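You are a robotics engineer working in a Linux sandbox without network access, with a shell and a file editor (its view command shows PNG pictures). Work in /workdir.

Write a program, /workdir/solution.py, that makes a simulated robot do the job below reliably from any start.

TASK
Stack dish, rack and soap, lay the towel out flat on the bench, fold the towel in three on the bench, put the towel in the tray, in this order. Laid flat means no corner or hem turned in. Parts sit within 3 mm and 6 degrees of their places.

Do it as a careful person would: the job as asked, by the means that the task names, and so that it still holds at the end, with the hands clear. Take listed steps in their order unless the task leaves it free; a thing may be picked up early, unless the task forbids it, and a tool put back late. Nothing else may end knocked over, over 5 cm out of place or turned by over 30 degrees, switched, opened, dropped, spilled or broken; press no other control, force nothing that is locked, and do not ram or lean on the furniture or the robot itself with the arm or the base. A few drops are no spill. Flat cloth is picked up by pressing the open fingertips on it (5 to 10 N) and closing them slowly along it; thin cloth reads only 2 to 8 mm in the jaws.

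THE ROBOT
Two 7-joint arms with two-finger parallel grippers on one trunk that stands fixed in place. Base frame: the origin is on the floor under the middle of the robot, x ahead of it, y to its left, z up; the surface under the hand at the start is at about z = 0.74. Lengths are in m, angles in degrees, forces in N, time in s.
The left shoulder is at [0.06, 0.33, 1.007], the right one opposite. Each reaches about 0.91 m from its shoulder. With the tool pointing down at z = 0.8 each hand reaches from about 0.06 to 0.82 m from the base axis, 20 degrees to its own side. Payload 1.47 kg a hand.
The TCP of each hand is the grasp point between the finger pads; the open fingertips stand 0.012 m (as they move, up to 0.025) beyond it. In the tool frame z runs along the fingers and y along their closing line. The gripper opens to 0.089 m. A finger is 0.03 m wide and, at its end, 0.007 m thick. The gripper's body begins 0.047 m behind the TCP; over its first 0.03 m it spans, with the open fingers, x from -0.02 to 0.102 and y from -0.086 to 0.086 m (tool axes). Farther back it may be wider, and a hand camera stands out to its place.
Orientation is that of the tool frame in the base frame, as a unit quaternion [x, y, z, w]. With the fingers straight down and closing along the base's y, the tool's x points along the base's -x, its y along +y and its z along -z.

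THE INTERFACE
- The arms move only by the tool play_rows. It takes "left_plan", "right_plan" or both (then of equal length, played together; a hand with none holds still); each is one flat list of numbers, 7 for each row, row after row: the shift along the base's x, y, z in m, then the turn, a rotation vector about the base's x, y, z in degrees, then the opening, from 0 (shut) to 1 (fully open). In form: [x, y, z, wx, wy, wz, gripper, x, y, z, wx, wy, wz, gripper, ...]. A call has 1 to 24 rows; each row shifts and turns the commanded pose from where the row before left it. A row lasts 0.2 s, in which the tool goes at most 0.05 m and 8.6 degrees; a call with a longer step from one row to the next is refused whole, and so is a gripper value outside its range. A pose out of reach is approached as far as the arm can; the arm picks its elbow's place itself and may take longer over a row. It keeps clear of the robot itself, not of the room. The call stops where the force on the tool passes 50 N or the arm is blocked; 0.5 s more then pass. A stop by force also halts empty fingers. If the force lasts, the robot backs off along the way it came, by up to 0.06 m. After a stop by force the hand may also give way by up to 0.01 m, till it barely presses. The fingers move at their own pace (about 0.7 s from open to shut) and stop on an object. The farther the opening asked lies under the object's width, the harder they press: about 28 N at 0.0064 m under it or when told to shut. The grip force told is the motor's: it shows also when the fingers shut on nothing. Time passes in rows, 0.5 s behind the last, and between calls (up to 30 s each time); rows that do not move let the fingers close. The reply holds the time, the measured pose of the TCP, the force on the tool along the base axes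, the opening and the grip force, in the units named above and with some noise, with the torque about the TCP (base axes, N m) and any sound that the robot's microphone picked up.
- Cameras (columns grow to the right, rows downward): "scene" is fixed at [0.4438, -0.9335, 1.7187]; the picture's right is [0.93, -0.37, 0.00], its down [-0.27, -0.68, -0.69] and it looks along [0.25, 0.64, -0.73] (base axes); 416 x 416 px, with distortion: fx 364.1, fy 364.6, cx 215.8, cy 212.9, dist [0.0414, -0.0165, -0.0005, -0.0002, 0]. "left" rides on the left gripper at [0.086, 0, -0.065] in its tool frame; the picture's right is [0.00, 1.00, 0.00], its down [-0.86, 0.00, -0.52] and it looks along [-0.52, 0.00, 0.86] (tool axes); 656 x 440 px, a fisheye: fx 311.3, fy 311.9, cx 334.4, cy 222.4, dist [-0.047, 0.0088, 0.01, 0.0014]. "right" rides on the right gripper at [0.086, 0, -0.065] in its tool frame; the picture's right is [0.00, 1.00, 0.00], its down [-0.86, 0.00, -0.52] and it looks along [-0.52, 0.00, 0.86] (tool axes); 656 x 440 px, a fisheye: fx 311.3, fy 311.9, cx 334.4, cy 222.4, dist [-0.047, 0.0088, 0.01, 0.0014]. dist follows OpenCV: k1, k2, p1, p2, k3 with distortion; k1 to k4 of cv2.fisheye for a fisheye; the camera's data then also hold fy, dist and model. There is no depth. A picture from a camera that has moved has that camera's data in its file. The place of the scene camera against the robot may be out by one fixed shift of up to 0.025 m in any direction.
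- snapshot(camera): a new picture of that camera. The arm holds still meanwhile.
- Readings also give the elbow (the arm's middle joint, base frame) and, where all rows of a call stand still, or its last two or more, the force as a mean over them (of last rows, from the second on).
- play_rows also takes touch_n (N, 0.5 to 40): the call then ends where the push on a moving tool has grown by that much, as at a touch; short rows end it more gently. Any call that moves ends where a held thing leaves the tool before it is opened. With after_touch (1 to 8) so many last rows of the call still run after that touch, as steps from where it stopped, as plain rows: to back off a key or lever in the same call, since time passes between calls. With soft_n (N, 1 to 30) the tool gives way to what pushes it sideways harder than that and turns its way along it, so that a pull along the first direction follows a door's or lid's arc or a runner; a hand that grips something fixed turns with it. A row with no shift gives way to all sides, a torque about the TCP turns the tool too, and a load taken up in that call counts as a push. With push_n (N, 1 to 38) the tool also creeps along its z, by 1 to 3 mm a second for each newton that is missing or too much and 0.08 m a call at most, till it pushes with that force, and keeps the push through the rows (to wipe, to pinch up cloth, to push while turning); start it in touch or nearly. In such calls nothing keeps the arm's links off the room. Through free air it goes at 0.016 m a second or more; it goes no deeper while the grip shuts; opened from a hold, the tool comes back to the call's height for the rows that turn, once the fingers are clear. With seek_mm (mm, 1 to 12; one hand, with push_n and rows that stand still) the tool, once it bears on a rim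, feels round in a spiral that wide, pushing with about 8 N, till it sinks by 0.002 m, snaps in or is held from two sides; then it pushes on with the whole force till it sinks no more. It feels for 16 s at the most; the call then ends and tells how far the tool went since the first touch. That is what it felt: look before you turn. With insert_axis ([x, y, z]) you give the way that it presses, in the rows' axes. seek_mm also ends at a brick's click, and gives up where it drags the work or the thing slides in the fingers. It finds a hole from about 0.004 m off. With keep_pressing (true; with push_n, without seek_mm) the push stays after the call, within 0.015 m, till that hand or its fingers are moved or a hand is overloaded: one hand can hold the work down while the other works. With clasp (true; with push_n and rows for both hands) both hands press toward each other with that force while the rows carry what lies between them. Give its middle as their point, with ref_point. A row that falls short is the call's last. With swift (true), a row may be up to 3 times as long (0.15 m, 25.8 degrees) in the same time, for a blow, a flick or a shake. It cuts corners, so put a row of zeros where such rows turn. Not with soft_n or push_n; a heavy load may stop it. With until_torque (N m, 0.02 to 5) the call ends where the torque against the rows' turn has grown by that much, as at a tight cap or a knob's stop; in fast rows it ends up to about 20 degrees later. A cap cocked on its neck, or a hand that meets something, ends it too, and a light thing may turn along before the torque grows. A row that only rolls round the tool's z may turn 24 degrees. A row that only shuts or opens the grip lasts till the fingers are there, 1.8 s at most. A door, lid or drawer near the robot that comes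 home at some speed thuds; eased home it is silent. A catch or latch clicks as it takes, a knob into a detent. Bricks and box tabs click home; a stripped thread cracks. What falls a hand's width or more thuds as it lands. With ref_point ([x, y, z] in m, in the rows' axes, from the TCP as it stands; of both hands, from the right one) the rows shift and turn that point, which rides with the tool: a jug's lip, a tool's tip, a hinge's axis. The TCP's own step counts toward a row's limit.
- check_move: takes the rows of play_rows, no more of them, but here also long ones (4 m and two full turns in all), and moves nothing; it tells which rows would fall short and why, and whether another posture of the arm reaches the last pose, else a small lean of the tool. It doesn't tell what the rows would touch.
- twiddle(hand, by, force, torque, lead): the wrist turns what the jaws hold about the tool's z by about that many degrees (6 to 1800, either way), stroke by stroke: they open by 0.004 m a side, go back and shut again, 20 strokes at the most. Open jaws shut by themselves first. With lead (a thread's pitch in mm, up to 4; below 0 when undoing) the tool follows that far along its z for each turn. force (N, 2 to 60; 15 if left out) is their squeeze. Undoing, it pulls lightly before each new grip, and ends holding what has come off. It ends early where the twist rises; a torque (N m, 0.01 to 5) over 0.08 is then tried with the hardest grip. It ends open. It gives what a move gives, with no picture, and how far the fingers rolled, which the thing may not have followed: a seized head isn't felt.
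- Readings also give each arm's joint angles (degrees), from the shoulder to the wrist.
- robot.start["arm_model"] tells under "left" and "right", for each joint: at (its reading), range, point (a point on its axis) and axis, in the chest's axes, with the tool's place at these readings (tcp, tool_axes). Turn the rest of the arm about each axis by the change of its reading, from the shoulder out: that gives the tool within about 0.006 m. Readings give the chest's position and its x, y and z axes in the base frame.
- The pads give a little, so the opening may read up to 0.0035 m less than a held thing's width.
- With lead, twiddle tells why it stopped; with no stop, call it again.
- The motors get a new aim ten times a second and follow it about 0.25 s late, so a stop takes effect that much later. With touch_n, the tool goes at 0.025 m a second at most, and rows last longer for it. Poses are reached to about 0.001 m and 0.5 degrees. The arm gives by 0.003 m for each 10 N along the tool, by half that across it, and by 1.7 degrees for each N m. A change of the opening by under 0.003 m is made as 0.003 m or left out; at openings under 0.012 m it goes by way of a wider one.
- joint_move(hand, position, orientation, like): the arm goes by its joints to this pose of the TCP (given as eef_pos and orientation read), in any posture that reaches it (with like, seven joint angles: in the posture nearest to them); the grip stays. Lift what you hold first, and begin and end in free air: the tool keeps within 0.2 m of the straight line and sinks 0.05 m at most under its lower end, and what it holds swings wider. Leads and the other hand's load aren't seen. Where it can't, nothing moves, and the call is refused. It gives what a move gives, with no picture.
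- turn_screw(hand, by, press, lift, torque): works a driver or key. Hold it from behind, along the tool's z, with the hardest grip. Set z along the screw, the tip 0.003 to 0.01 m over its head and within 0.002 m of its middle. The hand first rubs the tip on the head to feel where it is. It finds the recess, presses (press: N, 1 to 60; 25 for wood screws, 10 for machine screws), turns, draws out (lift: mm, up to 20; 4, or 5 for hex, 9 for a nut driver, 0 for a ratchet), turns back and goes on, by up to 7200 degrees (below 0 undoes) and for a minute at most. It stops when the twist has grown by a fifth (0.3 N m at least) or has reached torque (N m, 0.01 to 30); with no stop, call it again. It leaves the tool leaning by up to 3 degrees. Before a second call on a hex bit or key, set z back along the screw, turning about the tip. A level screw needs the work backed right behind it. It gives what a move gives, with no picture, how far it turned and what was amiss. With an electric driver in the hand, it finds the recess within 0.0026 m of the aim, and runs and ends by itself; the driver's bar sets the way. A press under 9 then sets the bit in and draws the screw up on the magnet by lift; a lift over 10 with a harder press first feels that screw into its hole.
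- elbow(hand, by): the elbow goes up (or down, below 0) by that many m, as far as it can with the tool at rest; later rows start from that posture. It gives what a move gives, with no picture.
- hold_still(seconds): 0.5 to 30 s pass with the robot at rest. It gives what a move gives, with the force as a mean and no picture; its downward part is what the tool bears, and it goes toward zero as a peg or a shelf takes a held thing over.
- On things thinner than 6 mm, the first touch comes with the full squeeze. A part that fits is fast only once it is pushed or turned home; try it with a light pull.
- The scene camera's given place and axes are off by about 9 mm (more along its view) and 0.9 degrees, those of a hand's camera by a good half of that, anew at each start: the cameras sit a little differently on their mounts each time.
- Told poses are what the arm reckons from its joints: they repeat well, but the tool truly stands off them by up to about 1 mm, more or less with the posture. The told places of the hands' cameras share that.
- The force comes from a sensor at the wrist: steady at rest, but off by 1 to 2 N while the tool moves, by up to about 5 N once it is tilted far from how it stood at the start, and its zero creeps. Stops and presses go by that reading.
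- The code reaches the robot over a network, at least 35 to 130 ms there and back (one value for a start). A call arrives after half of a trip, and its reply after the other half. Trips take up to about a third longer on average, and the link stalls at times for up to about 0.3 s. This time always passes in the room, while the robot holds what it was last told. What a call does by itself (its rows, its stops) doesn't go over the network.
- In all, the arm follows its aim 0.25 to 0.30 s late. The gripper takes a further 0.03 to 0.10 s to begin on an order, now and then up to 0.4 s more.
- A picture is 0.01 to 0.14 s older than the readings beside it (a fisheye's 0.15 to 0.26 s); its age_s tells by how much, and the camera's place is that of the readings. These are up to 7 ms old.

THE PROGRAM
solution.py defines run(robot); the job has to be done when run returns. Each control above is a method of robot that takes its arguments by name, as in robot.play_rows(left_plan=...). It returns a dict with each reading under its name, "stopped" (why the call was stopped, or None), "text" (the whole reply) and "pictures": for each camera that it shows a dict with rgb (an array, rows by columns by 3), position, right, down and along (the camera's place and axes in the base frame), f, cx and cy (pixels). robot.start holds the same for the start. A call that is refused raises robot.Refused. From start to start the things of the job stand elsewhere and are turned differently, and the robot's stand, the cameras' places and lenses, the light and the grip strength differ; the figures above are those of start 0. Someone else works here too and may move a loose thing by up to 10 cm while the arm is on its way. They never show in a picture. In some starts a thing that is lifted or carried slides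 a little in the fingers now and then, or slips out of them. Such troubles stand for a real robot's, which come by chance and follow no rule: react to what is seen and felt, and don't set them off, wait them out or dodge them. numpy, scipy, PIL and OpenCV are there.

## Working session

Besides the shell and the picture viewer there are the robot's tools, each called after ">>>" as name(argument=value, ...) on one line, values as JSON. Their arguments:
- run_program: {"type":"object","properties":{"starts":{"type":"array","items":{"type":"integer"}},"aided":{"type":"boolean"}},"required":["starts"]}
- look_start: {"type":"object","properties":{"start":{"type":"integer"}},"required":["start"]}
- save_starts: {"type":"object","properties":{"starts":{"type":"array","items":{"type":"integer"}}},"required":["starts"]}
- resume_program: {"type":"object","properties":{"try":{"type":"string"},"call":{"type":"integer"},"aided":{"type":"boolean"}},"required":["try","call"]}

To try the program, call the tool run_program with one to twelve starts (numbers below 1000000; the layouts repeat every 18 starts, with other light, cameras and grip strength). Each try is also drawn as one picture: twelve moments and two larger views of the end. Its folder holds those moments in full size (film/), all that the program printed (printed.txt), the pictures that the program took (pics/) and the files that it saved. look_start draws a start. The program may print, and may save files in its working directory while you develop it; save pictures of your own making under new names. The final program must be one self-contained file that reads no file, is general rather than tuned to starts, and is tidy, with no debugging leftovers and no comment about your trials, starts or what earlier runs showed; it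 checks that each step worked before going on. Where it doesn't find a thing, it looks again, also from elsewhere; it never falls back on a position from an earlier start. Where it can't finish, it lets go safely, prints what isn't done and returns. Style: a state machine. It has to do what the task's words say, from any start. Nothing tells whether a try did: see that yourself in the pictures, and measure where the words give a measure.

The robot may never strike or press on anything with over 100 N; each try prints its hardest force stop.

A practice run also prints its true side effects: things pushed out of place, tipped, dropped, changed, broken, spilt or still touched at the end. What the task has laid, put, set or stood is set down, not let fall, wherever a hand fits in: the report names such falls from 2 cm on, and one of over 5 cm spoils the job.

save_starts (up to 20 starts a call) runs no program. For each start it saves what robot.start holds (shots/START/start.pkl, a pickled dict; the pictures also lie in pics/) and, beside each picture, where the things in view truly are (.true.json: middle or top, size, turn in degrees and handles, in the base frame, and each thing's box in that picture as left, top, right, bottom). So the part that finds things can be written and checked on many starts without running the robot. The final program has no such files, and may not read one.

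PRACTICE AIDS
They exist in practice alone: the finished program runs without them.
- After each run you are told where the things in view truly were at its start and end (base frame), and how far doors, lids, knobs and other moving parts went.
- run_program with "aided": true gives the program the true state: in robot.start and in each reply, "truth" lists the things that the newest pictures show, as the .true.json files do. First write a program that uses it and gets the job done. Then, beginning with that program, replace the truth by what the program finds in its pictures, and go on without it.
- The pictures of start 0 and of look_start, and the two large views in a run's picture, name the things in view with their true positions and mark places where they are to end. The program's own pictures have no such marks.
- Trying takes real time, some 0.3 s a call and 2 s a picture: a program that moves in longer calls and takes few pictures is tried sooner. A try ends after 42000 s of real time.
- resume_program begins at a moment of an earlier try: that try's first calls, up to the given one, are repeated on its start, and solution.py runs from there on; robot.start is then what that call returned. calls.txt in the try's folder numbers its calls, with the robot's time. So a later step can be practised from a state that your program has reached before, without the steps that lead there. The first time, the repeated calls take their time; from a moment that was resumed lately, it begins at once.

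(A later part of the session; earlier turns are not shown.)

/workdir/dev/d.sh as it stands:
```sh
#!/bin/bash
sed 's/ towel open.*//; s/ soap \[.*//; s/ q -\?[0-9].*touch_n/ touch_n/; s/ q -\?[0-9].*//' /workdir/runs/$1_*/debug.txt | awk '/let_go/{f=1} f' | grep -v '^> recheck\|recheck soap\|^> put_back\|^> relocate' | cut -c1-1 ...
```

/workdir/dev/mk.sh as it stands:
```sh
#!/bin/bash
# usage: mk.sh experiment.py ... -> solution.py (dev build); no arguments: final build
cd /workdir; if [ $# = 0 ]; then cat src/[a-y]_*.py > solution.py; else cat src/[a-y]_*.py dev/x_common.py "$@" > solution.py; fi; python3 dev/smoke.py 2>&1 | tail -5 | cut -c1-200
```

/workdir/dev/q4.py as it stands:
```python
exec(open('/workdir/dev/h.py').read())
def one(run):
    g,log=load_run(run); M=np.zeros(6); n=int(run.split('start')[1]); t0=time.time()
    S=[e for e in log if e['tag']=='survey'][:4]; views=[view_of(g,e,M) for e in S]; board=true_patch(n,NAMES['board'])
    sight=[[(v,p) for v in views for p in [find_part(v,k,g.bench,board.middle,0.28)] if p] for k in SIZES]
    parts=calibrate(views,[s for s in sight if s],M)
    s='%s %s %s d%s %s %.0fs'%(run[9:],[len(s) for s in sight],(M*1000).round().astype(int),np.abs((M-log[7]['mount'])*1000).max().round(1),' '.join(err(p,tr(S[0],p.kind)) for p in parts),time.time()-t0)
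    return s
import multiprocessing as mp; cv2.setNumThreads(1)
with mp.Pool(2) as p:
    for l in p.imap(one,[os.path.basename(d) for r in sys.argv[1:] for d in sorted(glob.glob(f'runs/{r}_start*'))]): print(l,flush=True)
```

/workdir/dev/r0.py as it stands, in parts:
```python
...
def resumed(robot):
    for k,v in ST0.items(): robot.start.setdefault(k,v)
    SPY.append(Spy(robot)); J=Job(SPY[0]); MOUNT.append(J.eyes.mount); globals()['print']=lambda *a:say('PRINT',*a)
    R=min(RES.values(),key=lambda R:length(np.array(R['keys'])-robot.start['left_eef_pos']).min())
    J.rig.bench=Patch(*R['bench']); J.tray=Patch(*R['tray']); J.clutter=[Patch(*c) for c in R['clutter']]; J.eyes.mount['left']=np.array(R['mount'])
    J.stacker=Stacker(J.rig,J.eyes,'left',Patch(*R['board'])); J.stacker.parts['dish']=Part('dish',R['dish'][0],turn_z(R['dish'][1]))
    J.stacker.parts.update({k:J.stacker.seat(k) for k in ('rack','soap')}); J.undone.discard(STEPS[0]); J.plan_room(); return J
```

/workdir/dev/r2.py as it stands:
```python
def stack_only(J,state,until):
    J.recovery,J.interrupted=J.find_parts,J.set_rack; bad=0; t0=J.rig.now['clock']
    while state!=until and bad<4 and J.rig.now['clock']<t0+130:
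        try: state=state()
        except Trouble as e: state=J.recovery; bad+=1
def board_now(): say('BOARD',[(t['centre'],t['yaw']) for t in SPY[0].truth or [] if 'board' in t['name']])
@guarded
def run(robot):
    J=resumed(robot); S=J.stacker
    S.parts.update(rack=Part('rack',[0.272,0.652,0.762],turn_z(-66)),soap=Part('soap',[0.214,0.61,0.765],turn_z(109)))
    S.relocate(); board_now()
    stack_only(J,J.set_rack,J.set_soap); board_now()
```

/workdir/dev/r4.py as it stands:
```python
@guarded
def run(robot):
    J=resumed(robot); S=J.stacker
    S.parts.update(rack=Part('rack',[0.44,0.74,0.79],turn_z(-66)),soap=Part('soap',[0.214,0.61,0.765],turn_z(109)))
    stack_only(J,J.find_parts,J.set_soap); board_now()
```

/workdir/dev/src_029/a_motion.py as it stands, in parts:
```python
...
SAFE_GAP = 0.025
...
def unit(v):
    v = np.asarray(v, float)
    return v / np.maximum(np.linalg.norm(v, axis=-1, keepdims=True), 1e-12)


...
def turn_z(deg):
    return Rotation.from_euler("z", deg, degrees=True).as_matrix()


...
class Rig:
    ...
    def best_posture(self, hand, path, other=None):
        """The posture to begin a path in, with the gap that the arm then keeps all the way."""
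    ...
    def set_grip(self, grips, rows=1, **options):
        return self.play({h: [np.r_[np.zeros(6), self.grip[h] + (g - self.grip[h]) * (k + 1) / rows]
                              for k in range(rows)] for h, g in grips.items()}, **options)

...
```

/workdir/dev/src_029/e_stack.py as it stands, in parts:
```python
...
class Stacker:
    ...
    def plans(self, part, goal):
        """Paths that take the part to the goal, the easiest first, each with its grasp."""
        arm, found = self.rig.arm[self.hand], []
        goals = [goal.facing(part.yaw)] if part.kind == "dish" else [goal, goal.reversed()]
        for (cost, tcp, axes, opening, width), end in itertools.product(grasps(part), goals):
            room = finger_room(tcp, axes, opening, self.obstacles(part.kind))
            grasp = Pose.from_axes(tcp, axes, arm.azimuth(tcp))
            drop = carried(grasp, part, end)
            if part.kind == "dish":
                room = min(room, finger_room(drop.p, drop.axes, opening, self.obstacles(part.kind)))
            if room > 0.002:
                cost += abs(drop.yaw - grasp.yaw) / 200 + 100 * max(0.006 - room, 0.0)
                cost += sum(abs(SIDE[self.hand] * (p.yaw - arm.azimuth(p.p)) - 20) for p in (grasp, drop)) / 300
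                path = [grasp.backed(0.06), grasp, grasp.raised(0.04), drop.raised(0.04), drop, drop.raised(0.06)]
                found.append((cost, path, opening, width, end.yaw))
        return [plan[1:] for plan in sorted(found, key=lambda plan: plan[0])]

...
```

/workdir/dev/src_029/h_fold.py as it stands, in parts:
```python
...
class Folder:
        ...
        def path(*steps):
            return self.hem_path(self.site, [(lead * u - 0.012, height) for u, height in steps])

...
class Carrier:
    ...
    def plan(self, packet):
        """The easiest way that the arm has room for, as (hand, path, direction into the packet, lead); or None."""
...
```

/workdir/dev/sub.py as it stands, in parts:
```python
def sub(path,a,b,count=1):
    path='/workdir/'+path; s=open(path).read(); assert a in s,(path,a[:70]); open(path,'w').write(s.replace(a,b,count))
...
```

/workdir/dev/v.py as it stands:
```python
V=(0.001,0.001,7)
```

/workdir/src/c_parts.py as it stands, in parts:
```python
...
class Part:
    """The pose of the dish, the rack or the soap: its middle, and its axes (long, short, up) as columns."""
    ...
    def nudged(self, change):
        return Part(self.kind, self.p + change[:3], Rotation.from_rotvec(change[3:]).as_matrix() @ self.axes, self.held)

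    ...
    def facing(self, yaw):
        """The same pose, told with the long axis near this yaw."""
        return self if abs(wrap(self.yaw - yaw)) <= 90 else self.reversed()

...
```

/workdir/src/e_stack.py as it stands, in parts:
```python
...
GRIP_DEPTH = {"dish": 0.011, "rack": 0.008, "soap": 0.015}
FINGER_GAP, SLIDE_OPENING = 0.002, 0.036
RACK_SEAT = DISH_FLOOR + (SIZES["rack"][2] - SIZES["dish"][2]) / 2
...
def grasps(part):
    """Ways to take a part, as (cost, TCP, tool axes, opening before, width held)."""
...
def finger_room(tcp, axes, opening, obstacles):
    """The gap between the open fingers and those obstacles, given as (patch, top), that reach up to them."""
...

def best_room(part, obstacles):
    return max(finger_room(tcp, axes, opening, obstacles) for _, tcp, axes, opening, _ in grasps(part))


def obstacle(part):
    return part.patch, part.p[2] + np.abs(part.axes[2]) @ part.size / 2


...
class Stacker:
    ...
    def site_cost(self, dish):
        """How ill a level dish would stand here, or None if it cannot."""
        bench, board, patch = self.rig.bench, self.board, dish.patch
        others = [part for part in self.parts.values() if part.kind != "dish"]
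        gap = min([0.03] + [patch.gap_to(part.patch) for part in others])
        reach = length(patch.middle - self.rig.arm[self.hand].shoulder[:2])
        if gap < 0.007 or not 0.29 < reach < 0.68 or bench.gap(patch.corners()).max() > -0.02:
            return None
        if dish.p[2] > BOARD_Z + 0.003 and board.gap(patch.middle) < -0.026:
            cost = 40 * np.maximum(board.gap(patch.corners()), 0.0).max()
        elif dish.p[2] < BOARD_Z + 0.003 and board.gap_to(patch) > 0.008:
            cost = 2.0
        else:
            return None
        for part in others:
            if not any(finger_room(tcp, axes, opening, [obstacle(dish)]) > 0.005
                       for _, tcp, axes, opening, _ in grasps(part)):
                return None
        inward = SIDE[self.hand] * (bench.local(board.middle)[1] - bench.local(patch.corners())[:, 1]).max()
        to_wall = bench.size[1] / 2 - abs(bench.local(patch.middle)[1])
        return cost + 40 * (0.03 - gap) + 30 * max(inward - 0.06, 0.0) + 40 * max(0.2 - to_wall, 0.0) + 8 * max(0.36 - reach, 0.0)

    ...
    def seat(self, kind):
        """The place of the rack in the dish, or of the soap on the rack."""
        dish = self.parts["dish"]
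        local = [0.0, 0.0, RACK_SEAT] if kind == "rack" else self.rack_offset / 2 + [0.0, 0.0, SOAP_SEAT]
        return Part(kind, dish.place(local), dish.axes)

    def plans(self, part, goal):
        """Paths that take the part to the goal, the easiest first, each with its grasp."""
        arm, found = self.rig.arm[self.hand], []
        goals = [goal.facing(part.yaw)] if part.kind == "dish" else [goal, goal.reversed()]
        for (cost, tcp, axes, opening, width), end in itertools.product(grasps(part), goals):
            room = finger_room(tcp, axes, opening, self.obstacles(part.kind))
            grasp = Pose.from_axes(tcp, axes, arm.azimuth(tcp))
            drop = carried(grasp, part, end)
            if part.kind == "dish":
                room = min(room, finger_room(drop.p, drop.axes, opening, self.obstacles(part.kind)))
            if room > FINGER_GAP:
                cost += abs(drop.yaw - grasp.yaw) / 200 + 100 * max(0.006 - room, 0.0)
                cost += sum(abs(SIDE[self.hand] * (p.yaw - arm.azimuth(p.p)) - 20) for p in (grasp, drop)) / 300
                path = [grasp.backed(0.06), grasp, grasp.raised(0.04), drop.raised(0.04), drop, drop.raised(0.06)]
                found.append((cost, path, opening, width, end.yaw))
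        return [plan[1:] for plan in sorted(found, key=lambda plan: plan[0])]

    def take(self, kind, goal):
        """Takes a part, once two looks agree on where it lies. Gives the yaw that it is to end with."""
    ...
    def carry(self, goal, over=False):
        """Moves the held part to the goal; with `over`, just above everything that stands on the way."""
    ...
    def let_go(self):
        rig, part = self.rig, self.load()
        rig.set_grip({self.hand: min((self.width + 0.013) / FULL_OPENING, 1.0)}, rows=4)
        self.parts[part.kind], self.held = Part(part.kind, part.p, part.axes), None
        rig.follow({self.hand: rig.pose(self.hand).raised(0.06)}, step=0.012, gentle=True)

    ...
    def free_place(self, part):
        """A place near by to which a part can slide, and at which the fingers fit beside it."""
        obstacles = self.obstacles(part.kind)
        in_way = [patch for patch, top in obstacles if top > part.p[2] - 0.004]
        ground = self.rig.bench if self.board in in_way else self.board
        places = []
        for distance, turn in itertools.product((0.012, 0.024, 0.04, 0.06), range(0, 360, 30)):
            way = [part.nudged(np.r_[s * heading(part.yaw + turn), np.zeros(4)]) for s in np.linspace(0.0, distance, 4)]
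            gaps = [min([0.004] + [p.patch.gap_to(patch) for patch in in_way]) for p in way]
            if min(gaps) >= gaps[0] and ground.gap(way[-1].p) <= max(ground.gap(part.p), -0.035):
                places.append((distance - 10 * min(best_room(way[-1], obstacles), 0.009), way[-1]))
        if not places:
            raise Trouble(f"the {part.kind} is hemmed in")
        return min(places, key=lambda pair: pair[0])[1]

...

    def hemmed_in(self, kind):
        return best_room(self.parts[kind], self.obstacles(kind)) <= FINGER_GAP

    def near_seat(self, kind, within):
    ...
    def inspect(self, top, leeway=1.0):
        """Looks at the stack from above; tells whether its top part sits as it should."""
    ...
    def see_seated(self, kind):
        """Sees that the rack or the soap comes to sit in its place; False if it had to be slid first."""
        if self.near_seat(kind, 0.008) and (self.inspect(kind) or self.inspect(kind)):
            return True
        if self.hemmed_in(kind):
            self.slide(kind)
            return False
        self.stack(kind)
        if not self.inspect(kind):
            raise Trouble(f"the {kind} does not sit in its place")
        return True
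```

```bash
cd /workdir && sed 's/ towel open.*//; s/ soap \[.*//; s/ q -\?[0-9].*touch_n/ touch_n/; s/ q -\?[0-9].*//' runs/036_*/debug.txt | grep -v '^> recheck\|recheck soap\|^> put_back\|^> relocate' | cut -c1-130 | head -50; OMP_NUM_THREADS=1 python3 dev/q4.py 027 029 | cut -c1-170
```

```text
STATE plan_room
SITES (patch[0.5998 0.4371] a-35.0 [0. 0.], patch[0.4284 0.3341] a0.0 [0. 0.], patch[0.4954 0.106 ] a90.0 [0. 0.], patch[0.4438 0.
STATE find_parts
# 1 play_3 t105.7 l [0.353, 0.6304, 0.9774] F [-0.1, -0.1, -0.5] op 0.0888 0.1
# 2 LOOK left [0] dish [0.398, 0.72, 0.763] y-68.0 t0 rack [0.456, 0.752, 0.767] y-68.0 t36
< recheck dish[0.3985 0.7205 0.7625] y-67.6 t0.7 s1.00
> search rack
# 3 play_6 t109.8 l [0.4653, 0.6895, 0.9176] F [-0.2, 0.1, -0.3] op 0.0888 0.0
# 4 LOOK left [1] dish [0.398, 0.72, 0.763] y-68.0 t0 rack [0.456, 0.752, 0.767] y-68.0 t36
< search rack[0.4567 0.7513 0.765 ] y-67.9 t36.0 s0.79
STATE set_rack
> stack rack
> take rack rack[0.3984 0.7205 0.767 ] y-67.6 t0.7 s0.00
< take TROUBLE the left arm finds no way
< stack TROUBLE the left arm finds no way
FAIL set_rack the left arm finds no way
STATE find_parts
# 5 play_6 t113.9 l [0.3552, 0.6331, 0.9777] F [-0.2, -0.1, -0.3] op 0.0888 0.1
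# 6 LOOK left [2] dish [0.398, 0.72, 0.763] y-68.0 t0 rack [0.456, 0.752, 0.767] y-68.0 t36
< recheck dish[0.3983 0.7207 0.7624] y-67.8 t0.3 s0.98
> search rack
# 7 play_6 t118.0 l [0.4818, 0.7013, 0.9173] F [-0.5, -0.1, -0.5] op 0.0888 0.0
# 8 LOOK left [3] dish [0.398, 0.72, 0.763] y-68.0 t0 rack [0.456, 0.752, 0.767] y-68.0 t36
< search rack[0.4565 0.7516 0.765 ] y-67.9 t36.0 s0.78
STATE set_rack
> stack rack
> take rack rack[0.3983 0.7207 0.7669] y-67.8 t0.3 s0.00
< take TROUBLE the left arm finds no way
< stack TROUBLE the left arm finds no way
FAIL set_rack the left arm finds no way
STATE find_parts
# 9 play_6 t122.2 l [0.3551, 0.6319, 0.9783] F [-0.4, -0.3, -0.7] op 0.0888 0.0
# 10 LOOK left [4] dish [0.398, 0.72, 0.763] y-68.0 t0 rack [0.456, 0.752, 0.767] y-68.0 t36
< recheck dish[0.3983 0.7208 0.7625] y-67.8 t0.1 s0.98
> search rack
# 11 play_6 t126.2 l [0.483, 0.7024, 0.9173] F [-0.3, -0.2, -0.6] op 0.0888 0.1
# 12 LOOK left [5] dish [0.398, 0.72, 0.763] y-68.0 t0 rack [0.456, 0.752, 0.767] y-68.0 t36
< search rack[0.4563 0.7515 0.7652] y-67.7 t36.0 s0.79
STATE set_rack
> stack rack
> take rack rack[0.3983 0.7208 0.767 ] y-67.8 t0.1 s0.00
< take TROUBLE the left arm finds no way
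< stack TROUBLE the left arm finds no way
FAIL set_rack the left arm finds no way
STATE find_parts
# 13 play_6 t130.3 l [0.3553, 0.6315, 0.9776] F [-0.3, -0.3, -0.4] op 0.0888 0.1
# 14 LOOK left [6] dish [0.398, 0.72, 0.763] y-68.0 t0 rack [0.456, 0.752, 0.767] y-68.0 t36
< recheck dish[0.3982 0.7206 0.7626] y-67.8 t0.2 s0.98
> search rack
# 15 play_6 t134.5 l [0.4813, 0.7021, 0.9175] F [-0.1, -0.2, -0.4] op 0.0888 0.1
18 [4, 4, 4] [ 7 -3  0 -3 -5  0] d0.5 (-1.5 -0.1 -0.1 y0.3 t11/10 s1.00) (-0.4 0.1 -0.8 y-0.3 t0/0 s0.91) (-0.9 0.1 -0.2 y-0.3 t0/0 s1.00) 7s
20 [4, 2, 4] [ -4   5   0   0  -3 -12] d0.4 (-0.0 -0.1 0.6 y0.1 t18/18 s0.99) (-0.2 0.8 -0.5 y-0.2 t8/8 s0.86) (0.1 0.9 0.4 y0.0 t0/0 s0.99) 9s
22 [4, 4, 4] [-2 -6 13  4 -5  3] d0.6 (0.1 -0.4 -0.6 y0.5 t0/0 s1.00) (-0.3 -0.0 -0.9 y-0.3 t8/8 s0.94) (-0.5 0.0 -0.2 y0.2 t0/0 s1.00) 8s
23 [4, 4, 4] [ 6 -5 -3  6  6 -6] d0.7 (0.1 -1.2 0.0 y-0.2 t10/9 s0.96) (0.2 -0.1 -0.4 y-0.3 t7/8 s0.87) (0.1 -0.9 0.6 y0.3 t0/0 s1.00) 10s
24 [3, 4, 4] [ 0 -3  2 -4 -7  3] d1.3 (-0.2 -0.4 -0.1 y-0.2 t0/0 s1.00) (0.6 -0.5 -0.2 y0.4 t8/8 s0.79) (0.3 0.1 0.4 y0.3 t0/0 s1.00) 11s
26 [4, 4, 4] [  0  -3 -12  -8  -1  -1] d0.3 (0.5 -0.2 0.5 y-0.4 t0/0 s0.99) (0.4 0.1 0.3 y-0.4 t0/0 s0.89) (-0.3 -0.1 0.6 y-0.4 t0/0 s1.00) 9s
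27 [4, 4, 4] [-3 -2 -3 -3 -5  3] d0.4 (-0.1 0.6 -0.4 y0.7 t0/0 s1.00) (0.2 -1.1 -0.7 y0.3 t6/8 s0.89) (0.1 -0.5 0.3 y0.0 t0/0 s0.98) 9s
28 [4, 4, 4] [  6   1   6 -10   1  -8] d1.2 (1.4 -0.1 1.2 y0.4 t0/0 s1.00) (1.1 -0.4 0.3 y0.3 t0/0 s0.91) (1.1 0.2 0.6 y0.2 t0/0 s1.00) 9s
29 [4, 4, 3] [ 1 -1  5 -1 -3 -2] d0.2 (-0.2 -0.2 0.2 y-0.2 t0/0 s1.00) (0.4 -0.7 0.1 y-0.4 t0/0 s0.84) (-0.0 0.3 0.2 y0.3 t0/0 s1.00) 8s
30 [4, 4, 4] [ 0 -1  6  7 -2 -7] d0.5 (-0.6 0.2 0.8 y-0.4 t13/13 s0.99) (0.4 -0.5 0.2 y-0.0 t0/0 s0.90) (-0.1 -0.1 0.4 y-0.4 t0/0 s1.00) 7s
32 [3, 4, 4] [-2  5 -4 -5  6 -1] d0.7 (-0.6 0.4 0.3 y-0.5 t0/0 s1.00) (-0.8 0.1 0.5 y-0.1 t0/0 s0.80) (-1.2 1.0 0.6 y0.1 t0/0 s0.92) 12s
35 [4, 3, 4] [ 6  0  3 11 -9  5] d30.9 (-0.9 -0.1 -0.2 y-0.5 t0/0 s0.99) (-0.6 -1.1 0.3 y-0.2 t5/8 s0.77) (-0.1 0.9 1.6 y0.0 t14/14 s0.99) 10s
19 [4, 4, 4] [ 2  3 11 -5  0 -4] d0.0 (-0.1 -0.6 0.6 y-0.1 t0/0 s0.99) (0.2 -0.6 0.7 y-0.1 t0/0 s0.78) (0.0 0.2 0.7 y0.3 t0/0 s0.99) 9s
21 [3, 4, 4] [-2  2 10 -8 -2  4] d0.0 (0.3 -0.6 0.5 y-0.4 t0/0 s1.00) (0.2 0.2 0.0 y0.0 t0/0 s0.91) (-0.4 0.7 0.7 y-0.6 t0/0 s1.00) 8s
25 [4, 4, 4] [ 6  4 -6  1 -1  5] d0.0 (0.7 0.4 0.0 y-0.0 t0/0 s0.96) (0.2 -0.6 -0.5 y-0.1 t8/8 s0.83) (0.6 -0.5 0.1 y0.2 t0/0 s0.93) 12s
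31 [4, 4, 4] [  0   1  -1  -1   5 -14] d0.0 (0.6 0.0 0.2 y-0.0 t0/0 s1.00) (0.7 -0.0 -1.0 y-0.0 t8/8 s0.93) (0.4 -0.3 0.2 y0.3 t0/0 s1.00) 7s
33 [3, 4, 4] [ 3 -4  7 10 -5 -2] d0.0 (-0.5 1.1 -1.0 y0.5 t0/0 s1.00) (-0.4 1.1 -1.3 y-0.2 t7/8 s0.80) (0.3 -0.5 -0.3 y-0.3 t0/0 s0.96) 10s
34 [4, 4, 4] [ 0  3  6  8  3 12] d0.0 (0.9 -0.6 -0.3 y0.2 t0/0 s0.99) (0.7 0.4 -0.6 y-0.5 t0/0 s0.88) (0.4 0.4 0.4 y-0.6 t0/0 s0.99) 8s
35 [4, 3, 4] [  6   0   2  11 -10   4] d0.0 (-0.5 -0.2 0.3 y-0.6 t0/0 s0.99) (-0.4 -1.2 1.0 y-0.2 t5/8 s0.75) (-0.1 0.8 1.7 y0.0 t14/14 s0.99) 10s
38 [4, 3, 4] [ 5 -1 -4 -4  5  4] d0.0 (0.0 -0.3 0.8 y0.2 t18/18 s0.87) (0.1 0.1 -0.8 y-0.2 t7/8 s0.85) (0.1 0.5 1.0 y-0.1 t0/0 s0.99) 14s
39 [3, 4, 4] [ 2 -1 -2 -2 -4  3] d0.0 (-0.2 -1.8 -0.2 y-0.3 t0/0 s0.98) (0.3 -1.2 -0.3 y0.2 t0/0 s0.90) (0.0 -0.8 0.4 y-0.4 t0/0 s1.00) 11s
45 [4, 4, 4] [-2 -2 -1  7  0  0] d0.0 (0.1 1.0 0.2 y0.4 t0/0 s1.00) (0.4 -0.2 -0.0 y0.1 t6/8 s0.87) (-0.2 0.6 0.5 y-0.3 t0/0 s0.98) 10s
48 [4, 4, 4] [  5   3  -2 -18  -2   0] d0.0 (-1.4 0.8 -0.8 y-0.4 t14/13 s0.98) (-0.2 -0.2 0.0 y0.0 t0/0 s0.80) (-0.3 0.5 0.8 y-0.5 t0/0 s0.99) 10s
53 [4, 4, 4] [-1 -1  9  7 -3 -4] d0.0 (0.3 -0.6 -0.1 y-0.5 t0/0 s1.00) (0.5 -2.3 0.1 y-0.2 t5/8 s0.84) (0.9 0.4 0.8 y0.0 t14/14 s0.99) 9s
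```

```bash
cd /workdir && python3 - <<'EOF'
import sys; sys.path.insert(0,'dev')
from sub import sub
sub('src/e_stack.py','''        """A place near by to which a part can slide, and at which the fingers fit beside it."""
        obstacles = self.obstacles(part.kind)
''','''        """Where a part should slide: down off what it leans on, or to where the fingers fit beside it."""
        if part.tilt > 12:
            return part.nudged(np.r_[0.025 * unit(part.axes[:2, 2]), np.zeros(4)])
        obstacles = self.obstacles(part.kind)
''')
sub('src/e_stack.py','''    def hemmed_in(self, kind):
        return best_room(self.parts[kind], self.obstacles(kind)) <= FINGER_GAP
''','''    def can_take(self, kind):
        plans = self.plans(self.parts[kind], self.seat(kind))
        return any(self.rig.best_posture(self.hand, plan[0])[1] > SAFE_GAP for plan in plans)
''')
sub('src/e_stack.py','''        if self.hemmed_in(kind):
''','''        if not self.can_take(kind):
''')
sub('src/e_stack.py','FINGER_GAP, SLIDE_OPENING = 0.002, 0.036','SLIDE_OPENING = 0.036')
sub('src/e_stack.py','room > FINGER_GAP','room > 0.002')
sub('src/e_stack.py','''        for part in others:
            if not any(finger_room(tcp, axes, opening, [obstacle(dish)]) > 0.005
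                       for _, tcp, axes, opening, _ in grasps(part)):
                return None
''','''        if not all(any(room > 0.005 for room in finger_rooms(part, [obstacle(dish)])) for part in others):
            return None
''')
sub('src/e_stack.py','''def best_room(part, obstacles):
    return max(finger_room(tcp, axes, opening, obstacles) for _, tcp, axes, opening, _ in grasps(part))
''','''def finger_rooms(part, obstacles):
    return (finger_room(tcp, axes, opening, obstacles) for _, tcp, axes, opening, _ in grasps(part))
''')
sub('src/e_stack.py','min(best_room(way[-1], obstacles), 0.009)','min(max(finger_rooms(way[-1], obstacles)), 0.009)')
EOF
dev/mk.sh dev/g0.py dev/r0.py dev/r2.py dev/r4.py
```

```text
smoke ok
```

>>> resume_program(try="034_start21", call=55, aided=true)

```text
start 21: the program ran to its end; ended at 154 s after 24 calls; force stops 0; side effects: none; picture: runs/037_start21/film.png
truly, at the start (base frame, m): white soap dish middle [0.394, 0.759, 0.763], turned -102.0 degrees; slatted soap rack middle [0.3, 0.663, 0.762], turned -66.0 degrees; green soap middle [0.214, 0.61, 0.765], turned 109.0 degrees; towel middle [0.562, 0.38, 0.765], its own corners [[0.591, 0.294, 0.743], [0.626, 0.394, 0.743], [0.591, 0.499, 0.743], [0.537, 0.304, 0.786]], 20% lying open; bench top [0.689, 0.444, 0.74], turned -59.0 degrees; tray inside top [0.718, 0.084, 0.745], turned -71.0 degrees; tray middle [0.718, 0.084, 0.754], turned -71.0 degrees; small black work board middle [0.311, 0.667, 0.746], turned -68.0 degrees
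truly, at the end (base frame, m): white soap dish middle [0.392, 0.717, 0.763], turned -67.0 degrees; slatted soap rack middle [0.392, 0.719, 0.768], turned -66.0 degrees; green soap middle [0.214, 0.61, 0.765], turned 109.0 degrees; towel middle [0.562, 0.38, 0.765], its own corners [[0.591, 0.294, 0.743], [0.626, 0.394, 0.743], [0.591, 0.499, 0.743], [0.537, 0.304, 0.786]], 20% lying open; bench top [0.689, 0.444, 0.74], turned -59.0 degrees; tray inside top [0.718, 0.084, 0.745], turned -71.0 degrees; small black work board middle [0.311, 0.667, 0.746], turned -68.0 degrees
```

```bash
cd /workdir && sed 's/ towel open.*//; s/ soap \[.*//; s/ q -\?[0-9].*touch_n/ touch_n/; s/ q -\?[0-9].*//' runs/037_*/debug.txt | grep -v '^> recheck\|recheck soap\|^> put_back\|^> relocate\|^# .* play' | cut -c1-130 | head -50; cat src/f_cloth.py src/h_fold.py
```

```text
STATE plan_room
SITES (patch[0.5998 0.4371] a-35.0 [0. 0.], patch[0.4284 0.3341] a0.0 [0. 0.], patch[0.4954 0.106 ] a90.0 [0. 0.], patch[0.4438 0.
STATE find_parts
# 2 LOOK left [0] dish [0.398, 0.72, 0.763] y-68.0 t0 rack [0.456, 0.752, 0.767] y-68.0 t36
< recheck dish[0.3985 0.7205 0.7625] y-67.6 t0.7 s1.00
> search rack
# 4 LOOK left [1] dish [0.398, 0.72, 0.763] y-68.0 t0 rack [0.456, 0.752, 0.767] y-68.0 t36
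< search rack[0.4564 0.7518 0.7652] y-67.8 t35.9 s0.79
STATE set_rack
> slide rack
> free_place rack[0.4564 0.7518 0.7652] y-67.8 t35.9 s0.79
< free_place rack[0.4795 0.7614 0.7652] y-67.8 t35.9 s0.00
STATE find_parts
# 11 LOOK left [2] dish [0.392, 0.717, 0.763] y-67.0 t0 rack [0.477, 0.762, 0.749] y-67.0 t0
< recheck dish[0.3919 0.7177 0.7624] y-66.8 t0.2 s1.00
< recheck rack[0.4777 0.7628 0.7475] y-67.3 t0.3 s0.86
STATE set_rack
> stack rack
> take rack rack[0.3919 0.7177 0.7669] y-66.8 t0.2 s0.00
# 13 LOOK left [3] dish [0.392, 0.717, 0.763] y-67.0 t0 rack [0.477, 0.762, 0.749] y-67.0 t0
< recheck rack[0.4772 0.7609 0.7475] y-67.4 t0.5 s0.85
# 15 LOOK left [4] dish [0.392, 0.717, 0.763] y-67.0 t0 rack [0.477, 0.762, 0.749] y-67.0 t0
< recheck rack[0.4777 0.761  0.7479] y-67.3 t0.6 s0.73
< take -66.7953
> sight
# 19 LOOK left [5] dish [0.392, 0.717, 0.763] y-67.0 t0 rack [0.392, 0.718, 0.788] y-67.0 t1
< sight True
> lower rack[0.3919 0.7177 0.7719] y-66.8 t0.2 s0.00
< lower 0.0006
> let_go
> inspect rack
# 24 LOOK left [6] dish [0.392, 0.717, 0.763] y-67.0 t0 rack [0.392, 0.719, 0.768] y-66.0 t0
< inspect True
BOARD [([0.311, 0.667, 0.746], -68.0)]


# ---------------------------------------------------------------- the towel in pictures

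TOWEL_SIZE = np.array([0.40, 0.30])
CLOTH_Z = BENCH_Z + 0.005
LAYER = 0.006
# By the number of folds: the outline's size and its tolerance, the least share of its box that it fills,
# its deepest dent, and the most that a corner may lack.
SHAPES = (((0.403, 0.304), (0.012, 0.012), 0.955, 0.015, 0.012),
          ((0.266, 0.306), (0.02, 0.02), 0.925, 0.022, 0.024),
          ((0.137, 0.31), (0.026, 0.03), 0.85, 0.035, 0.05))


class Tip:
    """A place where the towel's outline comes to a point: where it points, and how wide it opens in degrees."""

    def __init__(self, p, out, spread):
        self.p, self.out, self.spread = p, out, spread


class Sheet:
    """The towel's outline on the bench, as one or more pictures show it."""

    def __init__(self, views, middle, half, z=CLOTH_Z):
        self.views, self.z = views, z
        self.grid = grid = Grid(middle, half, z, 0.002)
        found = np.array([view.classes(grid.points) for view in views])
        self.seen = (found != UNSEEN).any(0)
        pink = ndimage.binary_closing(self.seen & np.isin(found, (PINK, UNSEEN)).all(0), iterations=2)
        blobs = grid.blobs(ndimage.binary_opening(pink, iterations=2), 0.0008)
        if not blobs:
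            raise Trouble("the towel is not in sight")
        self.mask = ndimage.binary_fill_holes(np.any(blobs, axis=0))
        self.area = self.mask.sum() * grid.pitch ** 2
        self.box = grid.box(self.mask)
        self.outline = grid.points[self.mask & ~ndimage.binary_erosion(self.mask)][:, :2]
        self.cut_off = grid.read(ndimage.binary_erosion(self.seen, iterations=4), self.outline) < 0.5

    def tips(self, radius=0.05):
        reach = int(radius / self.grid.pitch)
        offsets = np.stack(np.meshgrid(*[np.arange(-reach, reach + 1)] * 2), -1)
        disk = (length(offsets) <= reach) / (length(offsets) <= reach).sum()
        cover, known, *pull = (cv2.filter2D(image.astype(np.float32), -1, kernel, borderType=cv2.BORDER_CONSTANT)
                               for image, kernel in ((self.mask, disk), (self.seen, disk), (self.mask, disk * offsets[..., 0]),
                                                     (self.mask, disk * offsets[..., 1])))
        inside = ndimage.binary_erosion(self.seen, iterations=6)
        found = []
        for contour in cv2.findContours(self.mask.astype(np.uint8), cv2.RETR_EXTERNAL, cv2.CHAIN_APPROX_NONE)[0]:
            x, y = contour[:, 0].T
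            share = cover[y, x] + (1 - known[y, x]) / 2
            for k in np.argsort(share):
                p = self.grid.place([x[k], y[k]])
                lowest = share[k] <= np.take(share, np.arange(k - reach // 2, k + reach // 2 + 1), mode="wrap").min()
                if share[k] < 0.42 and lowest and inside[y[k], x[k]] and all(length(p - tip.p) > 0.03 for tip in found):
                    found.append(Tip(p, -unit([pull[0][y[k], x[k]], pull[1][y[k], x[k]]]), 360 * float(cover[y[k], x[k]])))
        return found

    def missing(self, xy):
        """How far these points are from the cloth."""
        return self.grid.read(ndimage.distance_transform_edt(~self.mask) * self.grid.pitch, xy)

    def strays_from(self, other):
        """How far this outline is off an earlier one, leaving aside the worst fifth."""
        if self.cut_off.all():
            return np.inf
        depth = ndimage.distance_transform_edt(other.mask) + ndimage.distance_transform_edt(~other.mask)
        return np.percentile(other.grid.read(depth * other.grid.pitch, self.outline[~self.cut_off]), 80)

    def frame(self, angle):
        """The least rectangle round the outline, its first axis near this bearing."""
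        turn = wrap(self.box.angle - angle, 90)
        swapped = abs(wrap(self.box.angle - angle, 180)) > 45
        return Patch(self.box.middle, angle + turn, self.box.size[::-1] if swapped else self.box.size)

    def looks_folded(self, frame, folds):
        """Whether the outline is the full rectangle that the towel makes with this many folds across the frame."""
        size, tolerance, share, dent, lack = SHAPES[folds]
        return bool((np.abs(frame.size - size) < tolerance).all() and self.area > share * frame.size.prod()
                    and self.missing(frame.outline()).max() < dent and self.bluntness(frame) < lack)

    def bluntness(self, frame):
        """The leg of the triangle that the bluntest of the four corners lacks."""
        legs = []
        for signs in itertools.product((-1, 1), repeat=2):
            uv = frame.local(self.outline) * signs
            near = uv[uv.sum(1) > uv.sum(1).max() - 0.035]
            legs.append(near.max(0).sum() - near.sum(1).max())
        return max(legs)

    def hem(self, angle, end):
        """The short hem at the near (-1) or the far (1) end, as a patch with no length, if both its corners show."""
        best = (30.0, None)
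        for left, right in itertools.permutations(self.tips(), 2):
            hem = Patch((left.p + right.p) / 2, bearing(left.p - right.p) - 90, (0.0, length(left.p - right.p)))
            hem.angle = angle + wrap(hem.angle - angle)
            askew = max(abs(wrap(bearing(hem.axes @ tip.out * [end, side]) - 45)) + abs(tip.spread - 90) / 2
                        for tip, side in ((left, 1), (right, -1)))
            if abs(hem.angle - angle) < 40 and abs(hem.size[1] - TOWEL_SIZE[1] + 0.01) < 0.03 and askew < best[0]:
                best = (askew, hem)
        return best[1]

    def edge(self, angle, end):
        """The widest straight piece of the outline at the near (-1) or the far (1) end, as a patch with no length."""
        def front(turn):
            frame = Patch((0, 0), angle + turn, (0, 0))
            uv = frame.local(self.outline)
            span = uv[end * uv[:, 0] > (end * uv[:, 0]).max() - 0.014, 1]
            ends = [frame.place([end * (end * uv[np.abs(uv[:, 1] - v + 0.025 * side) < 0.015, 0]).max(initial=-9.0), v])
                    for v, side in ((span.max(), 1), (span.min(), -1))]
            return np.ptp(span), ends

        width, (left, right) = max(map(front, range(-36, 37, 2)), key=lambda found: found[0])
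        return Patch((left + right) / 2, angle + wrap(bearing(left - right) - 90 - angle), (0.0, width))


def hanging_length(view, holder):
    """How far the towel hangs down from the fingertips that hold it."""
    sideways = at(across(unit((holder - view.camera()[0])[:2])), 0.0)
    drop, aside = np.meshgrid(np.arange(0.1, 0.52, 0.003), np.arange(-0.16, 0.16, 0.003), indexing="ij")
    pink = view.classes(holder + aside[..., None] * sideways - drop[..., None] * [0.0, 0.0, 1.0]) == PINK
    pink = ndimage.binary_opening(pink, iterations=1)
    return float(drop[pink].max()) if pink.any() else 0.0


# ---------------------------------------------------------------- room on the bench

HANDY_SPOT = (0.45, 0.0)


class Worktop:
    """What stands on the bench, and where the towel and the hands have room."""

    def __init__(self, rig, board, tray, tall):
        self.rig, self.board, self.tray = rig, board, tray
        self.grid = Grid(rig.bench.middle, 0.9, BENCH_Z, 0.005)
        points = self.grid.points
        self.to_tall = np.min([patch.gap(points) for patch in tall], axis=0)
        self.to_any = np.min([board.gap(points), self.to_tall, -rig.bench.gap(points)], axis=0)

    def gap(self, xy):
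        """The room that cloth has at these places."""
        return np.minimum(self.grid.read(self.to_any, xy), self.tray.gap(xy))

    def finger_gap(self, xy):
        """The room that fingertips have at these places, which may lie in the tray."""
        to_wall = np.maximum(self.tray.gap(xy), -self.tray.gap(xy) - TRAY_WALL)
        return np.minimum(self.grid.read(self.to_any, xy), to_wall)

    def tall_gap(self, xy):
        return self.grid.read(self.to_tall, xy)

    def site(self, cloth, hands, wishes=(), aloft=(), turns=range(-90, 91, 5), facing=0.0):
        """The frame in which a step has most room, as a patch with no size.

        In that frame, `cloth` has points where the towel lies, `aloft` where it or a hand passes low over the
        bench, and `hands` has (hand, point, height, greatest lean, the frame's axis to lean along or None).
        `wishes` are like `hands`, but the step can do without them.
        """
        rig, best = self.rig, (-np.inf, None)
        steps = np.meshgrid(np.arange(-0.45, 0.1, 0.01), np.arange(-0.3, 0.301, 0.01))
        spots = rig.bench.place(np.stack(steps, -1).reshape(-1, 2))

        def spare(axes, hand, point, height, most, along):
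            xy = spots + np.asarray(point) @ axes
            out = xy - rig.arm[hand].shoulder[:2]
            out = unit(out if along is None else np.outer(out @ axes[along], axes[along]))
            return rig.spare(hand, at(xy, BENCH_Z + height), np.linspace(0.0, most, 3)[:, None, None] * out).max(0)

        for turn in turns:
            axes = Patch((0, 0), facing + turn, (0, 0)).axes
            room = self.gap(spots[:, None] + np.asarray(cloth) @ axes).min(1)
            for point in aloft:
                room = np.minimum(room, self.tall_gap(spots + np.asarray(point) @ axes))
            reach = np.min([spare(axes, *hand) for hand in hands], axis=0)
            granted = sum(np.clip(spare(axes, *wish), -0.04, 0.025) for wish in wishes)
            score = (np.minimum(room, 0.02) + 0.15 * np.minimum(room, 0.06) + 3 * np.minimum(reach, 0.0)
                     + 0.15 * np.minimum(reach, 0.06) + 0.2 * granted - 0.0004 * abs(turn) - 0.01 * length(spots - HANDY_SPOT))
            if score.max() > best[0]:
                best = (score.max(), Patch(spots[score.argmax()], facing + turn, (0, 0)))
        return best[1]


# ---------------------------------------------------------------- laying and folding

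NEAR, FAR = -1, 1
HEM_STRIP = 0.036
HEM_OPENING = HEM_STRIP + 0.009
# The sides to which the two hands' cameras point along a hem, and how far apart the hands must then be.
HEM_HOLDS = (((-90, -90), 0.2), ((90, -90), 0.135), ((90, 90), 0.2), ((-90, 90), 0.24))


def hem_of(frame, end):
    return Patch(frame.place([end * frame.size[0] / 2, 0.0]), frame.angle, (0.0, frame.size[1]))


class Folder:
    """Lays the towel flat by a short hem, and folds it."""

    def __init__(self, hands):
        self.hands, self.rig, self.eyes, self.top, self.site = hands, hands.rig, hands.eyes, hands.top, hands.site

    def corner_poses(self, u, width, height):
        site = self.site
        return {h: self.hands.held_at(h, site.place([u, SIDE[h] * width / 2]), height, site.angle + SIDE[h] * 40) for h in HANDS}

    def spread(self):
        """Lifts two pinched corners and draws the cloth between them taut; tells how far apart they then are."""
        hands = self.hands
        poses = self.corner_poses(-0.15, min(hands.apart(), 0.2), 0.43)
        hands.carry({h: [self.rig.pose(h).raised(0.03), poses[h]] for h in HANDS}, gentle=True, settle=2)
        hands.carry(self.corner_poses(-0.15, 0.31, 0.43), step=0.004, touch_n=3)
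        return hands.apart()

    def lay_out(self):
        """Lays the towel out behind its two held corners, which lead away from the robot."""
        width = self.hands.apart() - 0.008
        steps = [self.corner_poses(u, width, height) for u, height in ((-0.27, 0.43), (-0.185, 0.36), (0.11, 0.055), (0.175, 0.007))]
        self.hands.carry({h: [poses[h] for poses in steps] for h in HANDS}, gentle=True)
        self.hands.let_go(HANDS, 0.06)

    def hem_grasps(self, hem, end, most=38.0):
        """Grasps at both ends of a hem that close across it; or None."""
        rig = self.rig
        for inset, (turns, least) in itertools.product((0.025, 0.045), HEM_HOLDS):
            width = min(hem.size[1], TOWEL_SIZE[1]) - 2 * inset
            spots = {h: hem.place([-end * (HEM_STRIP - HEM_OPENING / 2), SIDE[h] * width / 2]) for h in HANDS}
            grasps = {h: self.hands.grasp(h, spots[h], hem.angle + turn, HEM_OPENING, most) for h, turn in zip(HANDS, turns)}
            if width > least and all(abs(grasp.yaw - rig.arm[h].azimuth(spots[h])) < 158 and self.hands.fits(h, grasp, HEM_OPENING)
                                     and rig.best_posture(h, [grasp.backed(0.07), grasp])[1] > SAFE_GAP for h, grasp in grasps.items()):
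                return grasps
        return None

    def take_hem(self, sheet, hem, end):
        """Pinches both ends of a hem, after a look whether the towel still lies as it did."""
        grasps = self.hem_grasps(hem, end)
        for hand in HANDS:
            self.eyes.rise(hand, BENCH_Z + 0.1)
            self.rig.go(hand, grasps[hand].backed(0.07), [grasps[hand]], grip=1.0, settle=2)
        self.hands.see_unmoved("left", sheet)
        if not self.hands.pinch(grasps, HEM_OPENING, -end * HEM_OPENING / 2 * hem.axes[0]):
            raise Trouble("the hem was not caught")

    def hem_path(self, frame, steps):
        """Paths for both hands through (distance along the frame, height), with the held hem across it."""
        width, paths = self.hands.apart(), {}
        for hand in HANDS:
            yaw = self.rig.pose(hand).yaw
            yaw += wrap(frame.angle + 90 - yaw, 180)
            paths[hand] = [self.rig.reaching(hand, frame.place([u, SIDE[hand] * width / 2]), height, yaw, room=0.02 * (height < 0.1))
                           for u, height in steps]
        return paths

    def lay_anew(self, lead):
        """Lifts the towel by the held hem, so that its other end falls open, and lays it with that hem at one end."""
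        def path(*steps):
            return self.hem_path(self.site, [(lead * u - 0.012, height) for u, height in steps])

        self.hands.carry(path((-0.1, 0.32), (-0.245, 0.41)), gentle=True, settle=5)
        self.hands.carry(path((-0.175, 0.355), (0.085, 0.07), (0.165, 0.045), (0.165, 0.006)), gentle=True)
        self.hands.let_go(HANDS, 0.05, 0.025 * lead * self.site.axes[0])

    def pull_needed(self, frame):
        """How far the flat towel must be drawn toward the robot for its far hem to be in reach; or None."""
        for most, pull in itertools.product((12.0, 38.0), np.arange(0.0, 0.15, 0.015)):
            rest = Patch(frame.place([TOWEL_SIZE[0] / 6 - pull, 0.0]), frame.angle, frame.size * [2 / 3, 1] + [0.02, 0.0])
            if self.top.gap(rest.outline()).min() > 0.0 and self.hem_grasps(hem_of(rest, FAR), FAR, most):
                return pull
        return None

    def fold(self, sheet, frame, end, flap, layers, pull=0.0):
        """Turns a flap of this length at one end of the frame over, onto so many layers."""
        hem = hem_of(frame, end)
        self.take_hem(sheet, hem, end)
        start, travel, rest = end * (pull - HEM_STRIP), 2 * (flap - HEM_STRIP), 0.012 + 0.0075 * layers
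        if pull:
            self.hands.carry(self.hem_path(hem, [(start, 0.02)]), step=0.02, gentle=True)
        arc = ((0.05, 0.028), (0.275, 0.073), (0.5, 0.088), (0.75, 0.065), (0.92, rest + 0.012), (1.0, rest))
        self.hands.carry(self.hem_path(hem, [(start - end * share * travel, height) for share, height in arc]), step=0.025)
        self.hands.let_go(HANDS, 0.03, wipe=-0.055 * end * frame.axes[0])


# ---------------------------------------------------------------- into the tray

PACKET_OPENING = 0.07


class Carrier:
    """Takes the folded towel by one end and lays it in the tray."""

    def __init__(self, hands):
        self.hands, self.rig, self.eyes, self.top = hands, hands.rig, hands.eyes, hands.top
        self.hand = self.lead = None

    def lay_path(self, hand, lead, yaw):
        """The poses that draw the hanging packet into the tray, the held end leading along the bearing `lead`."""
        tray = self.top.tray
        turn = wrap(tray.angle - lead, 180)
        frame = Patch(tray.middle, lead + turn, tray.size)
        return [self.rig.reaching(hand, frame.place([u, 0.0]), height, yaw + turn)
                for u, height in ((-0.135, 0.32), (-0.126, 0.26), (-0.04, 0.205), (0.085, 0.06), (0.116, 0.018))]

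    def plan(self, packet):
        """The easiest way that the arm has room for, as (hand, path, direction into the packet, lead); or None."""
        rig, tray, found = self.rig, self.top.tray, []
        for hand, out, lead, flip in itertools.product(HANDS, (packet.angle, packet.angle + 180), (tray.angle, tray.angle + 180), (90, -90)):
            inward = -heading(out)
            xy = packet.middle - (packet.size[0] / 2 - 0.024) * inward
            yaw = rig.easy_yaw(hand, xy, out + flip, 360.0)
            pitched = self.hands.grasp(hand, xy, yaw, PACKET_OPENING, 30.0)
            grasp = Pose(pitched.p + [0.0, 0.0, 0.006], yaw, pitched.lean + 12 * inward)
            if self.hands.fits(hand, grasp, PACKET_OPENING):
                lifted = rig.reaching(hand, xy + 0.1 * inward, 0.31, yaw)
                laid = self.lay_path(hand, lead, rig.easy_yaw(hand, tray.middle, lead + flip, 360.0))
                cost = (length(grasp.lean) + 3 * length(laid[-1].lean) + length(laid[0].lean) / 3 + abs(laid[0].yaw - yaw) / 6
                        + sum(abs(pose.yaw - rig.arm[hand].azimuth(pose.p)) for pose in (grasp, laid[0])) / 10)
                found.append((cost, hand, [grasp.backed(0.07), grasp, lifted] + laid, inward, lead))
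        found.sort(key=lambda plan: plan[0])
        return next((plan[1:] for plan in found if rig.best_posture(*plan[1:3])[1] > SAFE_GAP), None)

    def take(self, sheet, plan):
        """Pinches all three layers at one end, and lifts the packet over the tray."""
        hand, path, inward, self.lead = plan
        self.hand = hand
        self.eyes.park(OTHER[hand])
        self.rig.go(hand, path[0], path[1:], grip=1.0, settle=2)
        self.hands.see_unmoved(hand, sheet)
        if not self.hands.pinch({hand: path[1]}, PACKET_OPENING, 0.015 * inward, 8.0) or self.rig.opening(hand) < 0.009:
            raise Trouble("the folded towel was not caught by all its layers")
        self.hands.carry({hand: path[2:4]}, step=0.025, gentle=True, settle=3)

    def lay(self):
        """Looks where the tray now stands, and lays the packet into it."""
        rig, hand = self.rig, self.hand
        self.top.tray = find_tray(self.eyes.look(hand), rig.bench) or self.top.tray
        self.hands.carry({hand: self.lay_path(hand, self.lead, rig.pose(hand).yaw)}, step=0.025, gentle=True)
        self.hands.let_go([hand], 0.05)
```

```bash
cd /workdir; tail -3 runs/030_start21/calls.txt; cat > dev/r5.py <<'EOF'
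@guarded
def run(robot):
    J=resumed(robot); S=J.stacker
    S.parts.update(soap=Part('soap',[0.214,0.61,0.765],turn_z(109)))
    S.inspect('rack'); source=S.parts['soap']
    goal=S.seat('soap').facing(S.take('soap',S.seat('soap'))); s=np.sign((source.p-goal.p)@goal.axes[:,1])
    S.carry(goal.nudged(np.r_[goal.axes@[V[0],s*V[1],0.009],0,0,np.radians(V[2])]),over=True); J.rig.set_grip({'left':1.0}); S.let_go()
    stack_only(J,J.find_parts,J.plan_room); board_now()
EOF
cat > dev/d.sh <<'EOF'
#!/bin/bash
sed 's/ towel open.*//; s/ rack \[.* soap/ soap/; s/ q -\?[0-9].*touch_n/ touch_n/; s/ q -\?[0-9].*//' /workdir/runs/$1_*/debug.txt | awk '/let_go/{f=1} f' | grep -v '^> recheck\|recheck dish\|^> put_back\|^> relocate\|^# .* play\|STATE\|^> take\|^. lower\|^> sight' | cut -c1-130 | head -${2:-24}
EOF
echo 'V=(0,0.045,5)' > dev/v.py; dev/mk.sh dev/g0.py dev/r0.py dev/r2.py dev/r5.py dev/v.py
```

```text
54 97.9 s play_rows
55 99.5 s play_rows
56 99.6 s snapshot
    raise Trouble(f"the {hand} arm finds no way")
<run_path>.Trouble: the left arm finds no way

PRINT CRASH Trouble('the left arm finds no way')
ENDED EARLY
```

>>> resume_program(try="030_start21", call=55, aided=true)

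```text
start 21: the program ran to its end; ended at 295 s after 114 calls; force stops 0; side effects: none; picture: runs/038_start21/film.png
truly, at the start (base frame, m): white soap dish middle [0.394, 0.759, 0.763], turned -102.0 degrees; slatted soap rack middle [0.3, 0.663, 0.762], turned -66.0 degrees; green soap middle [0.214, 0.61, 0.765], turned 109.0 degrees; towel middle [0.562, 0.38, 0.765], its own corners [[0.591, 0.294, 0.743], [0.626, 0.394, 0.743], [0.591, 0.499, 0.743], [0.537, 0.304, 0.786]], 20% lying open; bench top [0.689, 0.444, 0.74], turned -59.0 degrees; tray inside top [0.718, 0.084, 0.745], turned -71.0 degrees; tray middle [0.718, 0.084, 0.754], turned -71.0 degrees; small black work board middle [0.311, 0.667, 0.746], turned -68.0 degrees
truly, at the end (base frame, m): white soap dish middle [0.398, 0.72, 0.763], turned -68.0 degrees; slatted soap rack middle [0.398, 0.721, 0.768], turned -68.0 degrees; green soap middle [0.334, 0.696, 0.776], turned 111.0 degrees; towel middle [0.562, 0.38, 0.765], its own corners [[0.591, 0.294, 0.743], [0.626, 0.394, 0.743], [0.591, 0.499, 0.743], [0.537, 0.304, 0.786]], 20% lying open; bench top [0.689, 0.444, 0.74], turned -59.0 degrees; tray inside top [0.718, 0.084, 0.745], turned -71.0 degrees; small black work board middle [0.311, 0.667, 0.746], turned -68.0 degrees
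```

```bash
cd /workdir && dev/d.sh 038; echo 'V=(0,0.034,-8)' > dev/v.py; dev/mk.sh dev/g0.py dev/r0.py dev/r2.py dev/r5.py dev/v.py >/dev/null
```

```text
> let_go
# 15 LOOK left [3] dish [0.398, 0.72, 0.763] y-68.0 t0 soap [0.334, 0.696, 0.776] y111.0 t90
< recheck rack[0.3978 0.7215 0.7675] y-67.6 t0.6 s0.89
< recheck soap[0.3402 0.6986 0.79  ] y111.3 t52.6 s0.00
> inspect rack
# 17 LOOK left [4] dish [0.398, 0.72, 0.763] y-68.0 t0 soap [0.334, 0.696, 0.776] y111.0 t90
< inspect True
> stack soap
# 18 joint t131.1 l [0.2797, 0.6773, 0.8388] F [0.8, -0.1, -0.6] op 0.0888 0.0
# 20 LOOK left [5] dish [0.398, 0.72, 0.763] y-68.0 t0 soap [0.334, 0.696, 0.776] y111.0 t90
> search soap
# 22 joint t137.8 l [0.3709, 0.6518, 0.9176] F [0.1, -0.2, -0.5] op 0.0888 0.0
# 24 LOOK left [6] dish [0.398, 0.72, 0.763] y-68.0 t0 soap [0.334, 0.696, 0.776] y111.0 t90
< search soap[0.3423 0.6986 0.7864] y-68.6 t41.6 s0.65
# 26 LOOK left [7] dish [0.398, 0.72, 0.763] y-68.0 t0 soap [0.334, 0.696, 0.776] y111.0 t90
> search soap
# 29 LOOK left [8] dish [0.398, 0.72, 0.763] y-68.0 t0 soap [0.334, 0.696, 0.776] y111.0 t90
< search soap[0.3425 0.6993 0.7917] y-68.5 t43.6 s0.67
# 30 joint t151.7 l [0.2885, 0.6864, 0.8499] F [0.9, -0.2, -0.8] op 0.0888 0.0
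# 32 LOOK left [9] dish [0.398, 0.72, 0.763] y-68.0 t0 soap [0.334, 0.696, 0.776] y111.0 t90
> search soap
# 34 joint t158.0 l [0.3727, 0.6521, 0.9173] F [0.1, 0.0, -0.8] op 0.0888 0.1
# 36 LOOK left [10] dish [0.398, 0.72, 0.763] y-68.0 t0 soap [0.334, 0.696, 0.776] y111.0 t90
< search soap[0.3421 0.6993 0.7914] y-68.4 t43.2 s0.69
```

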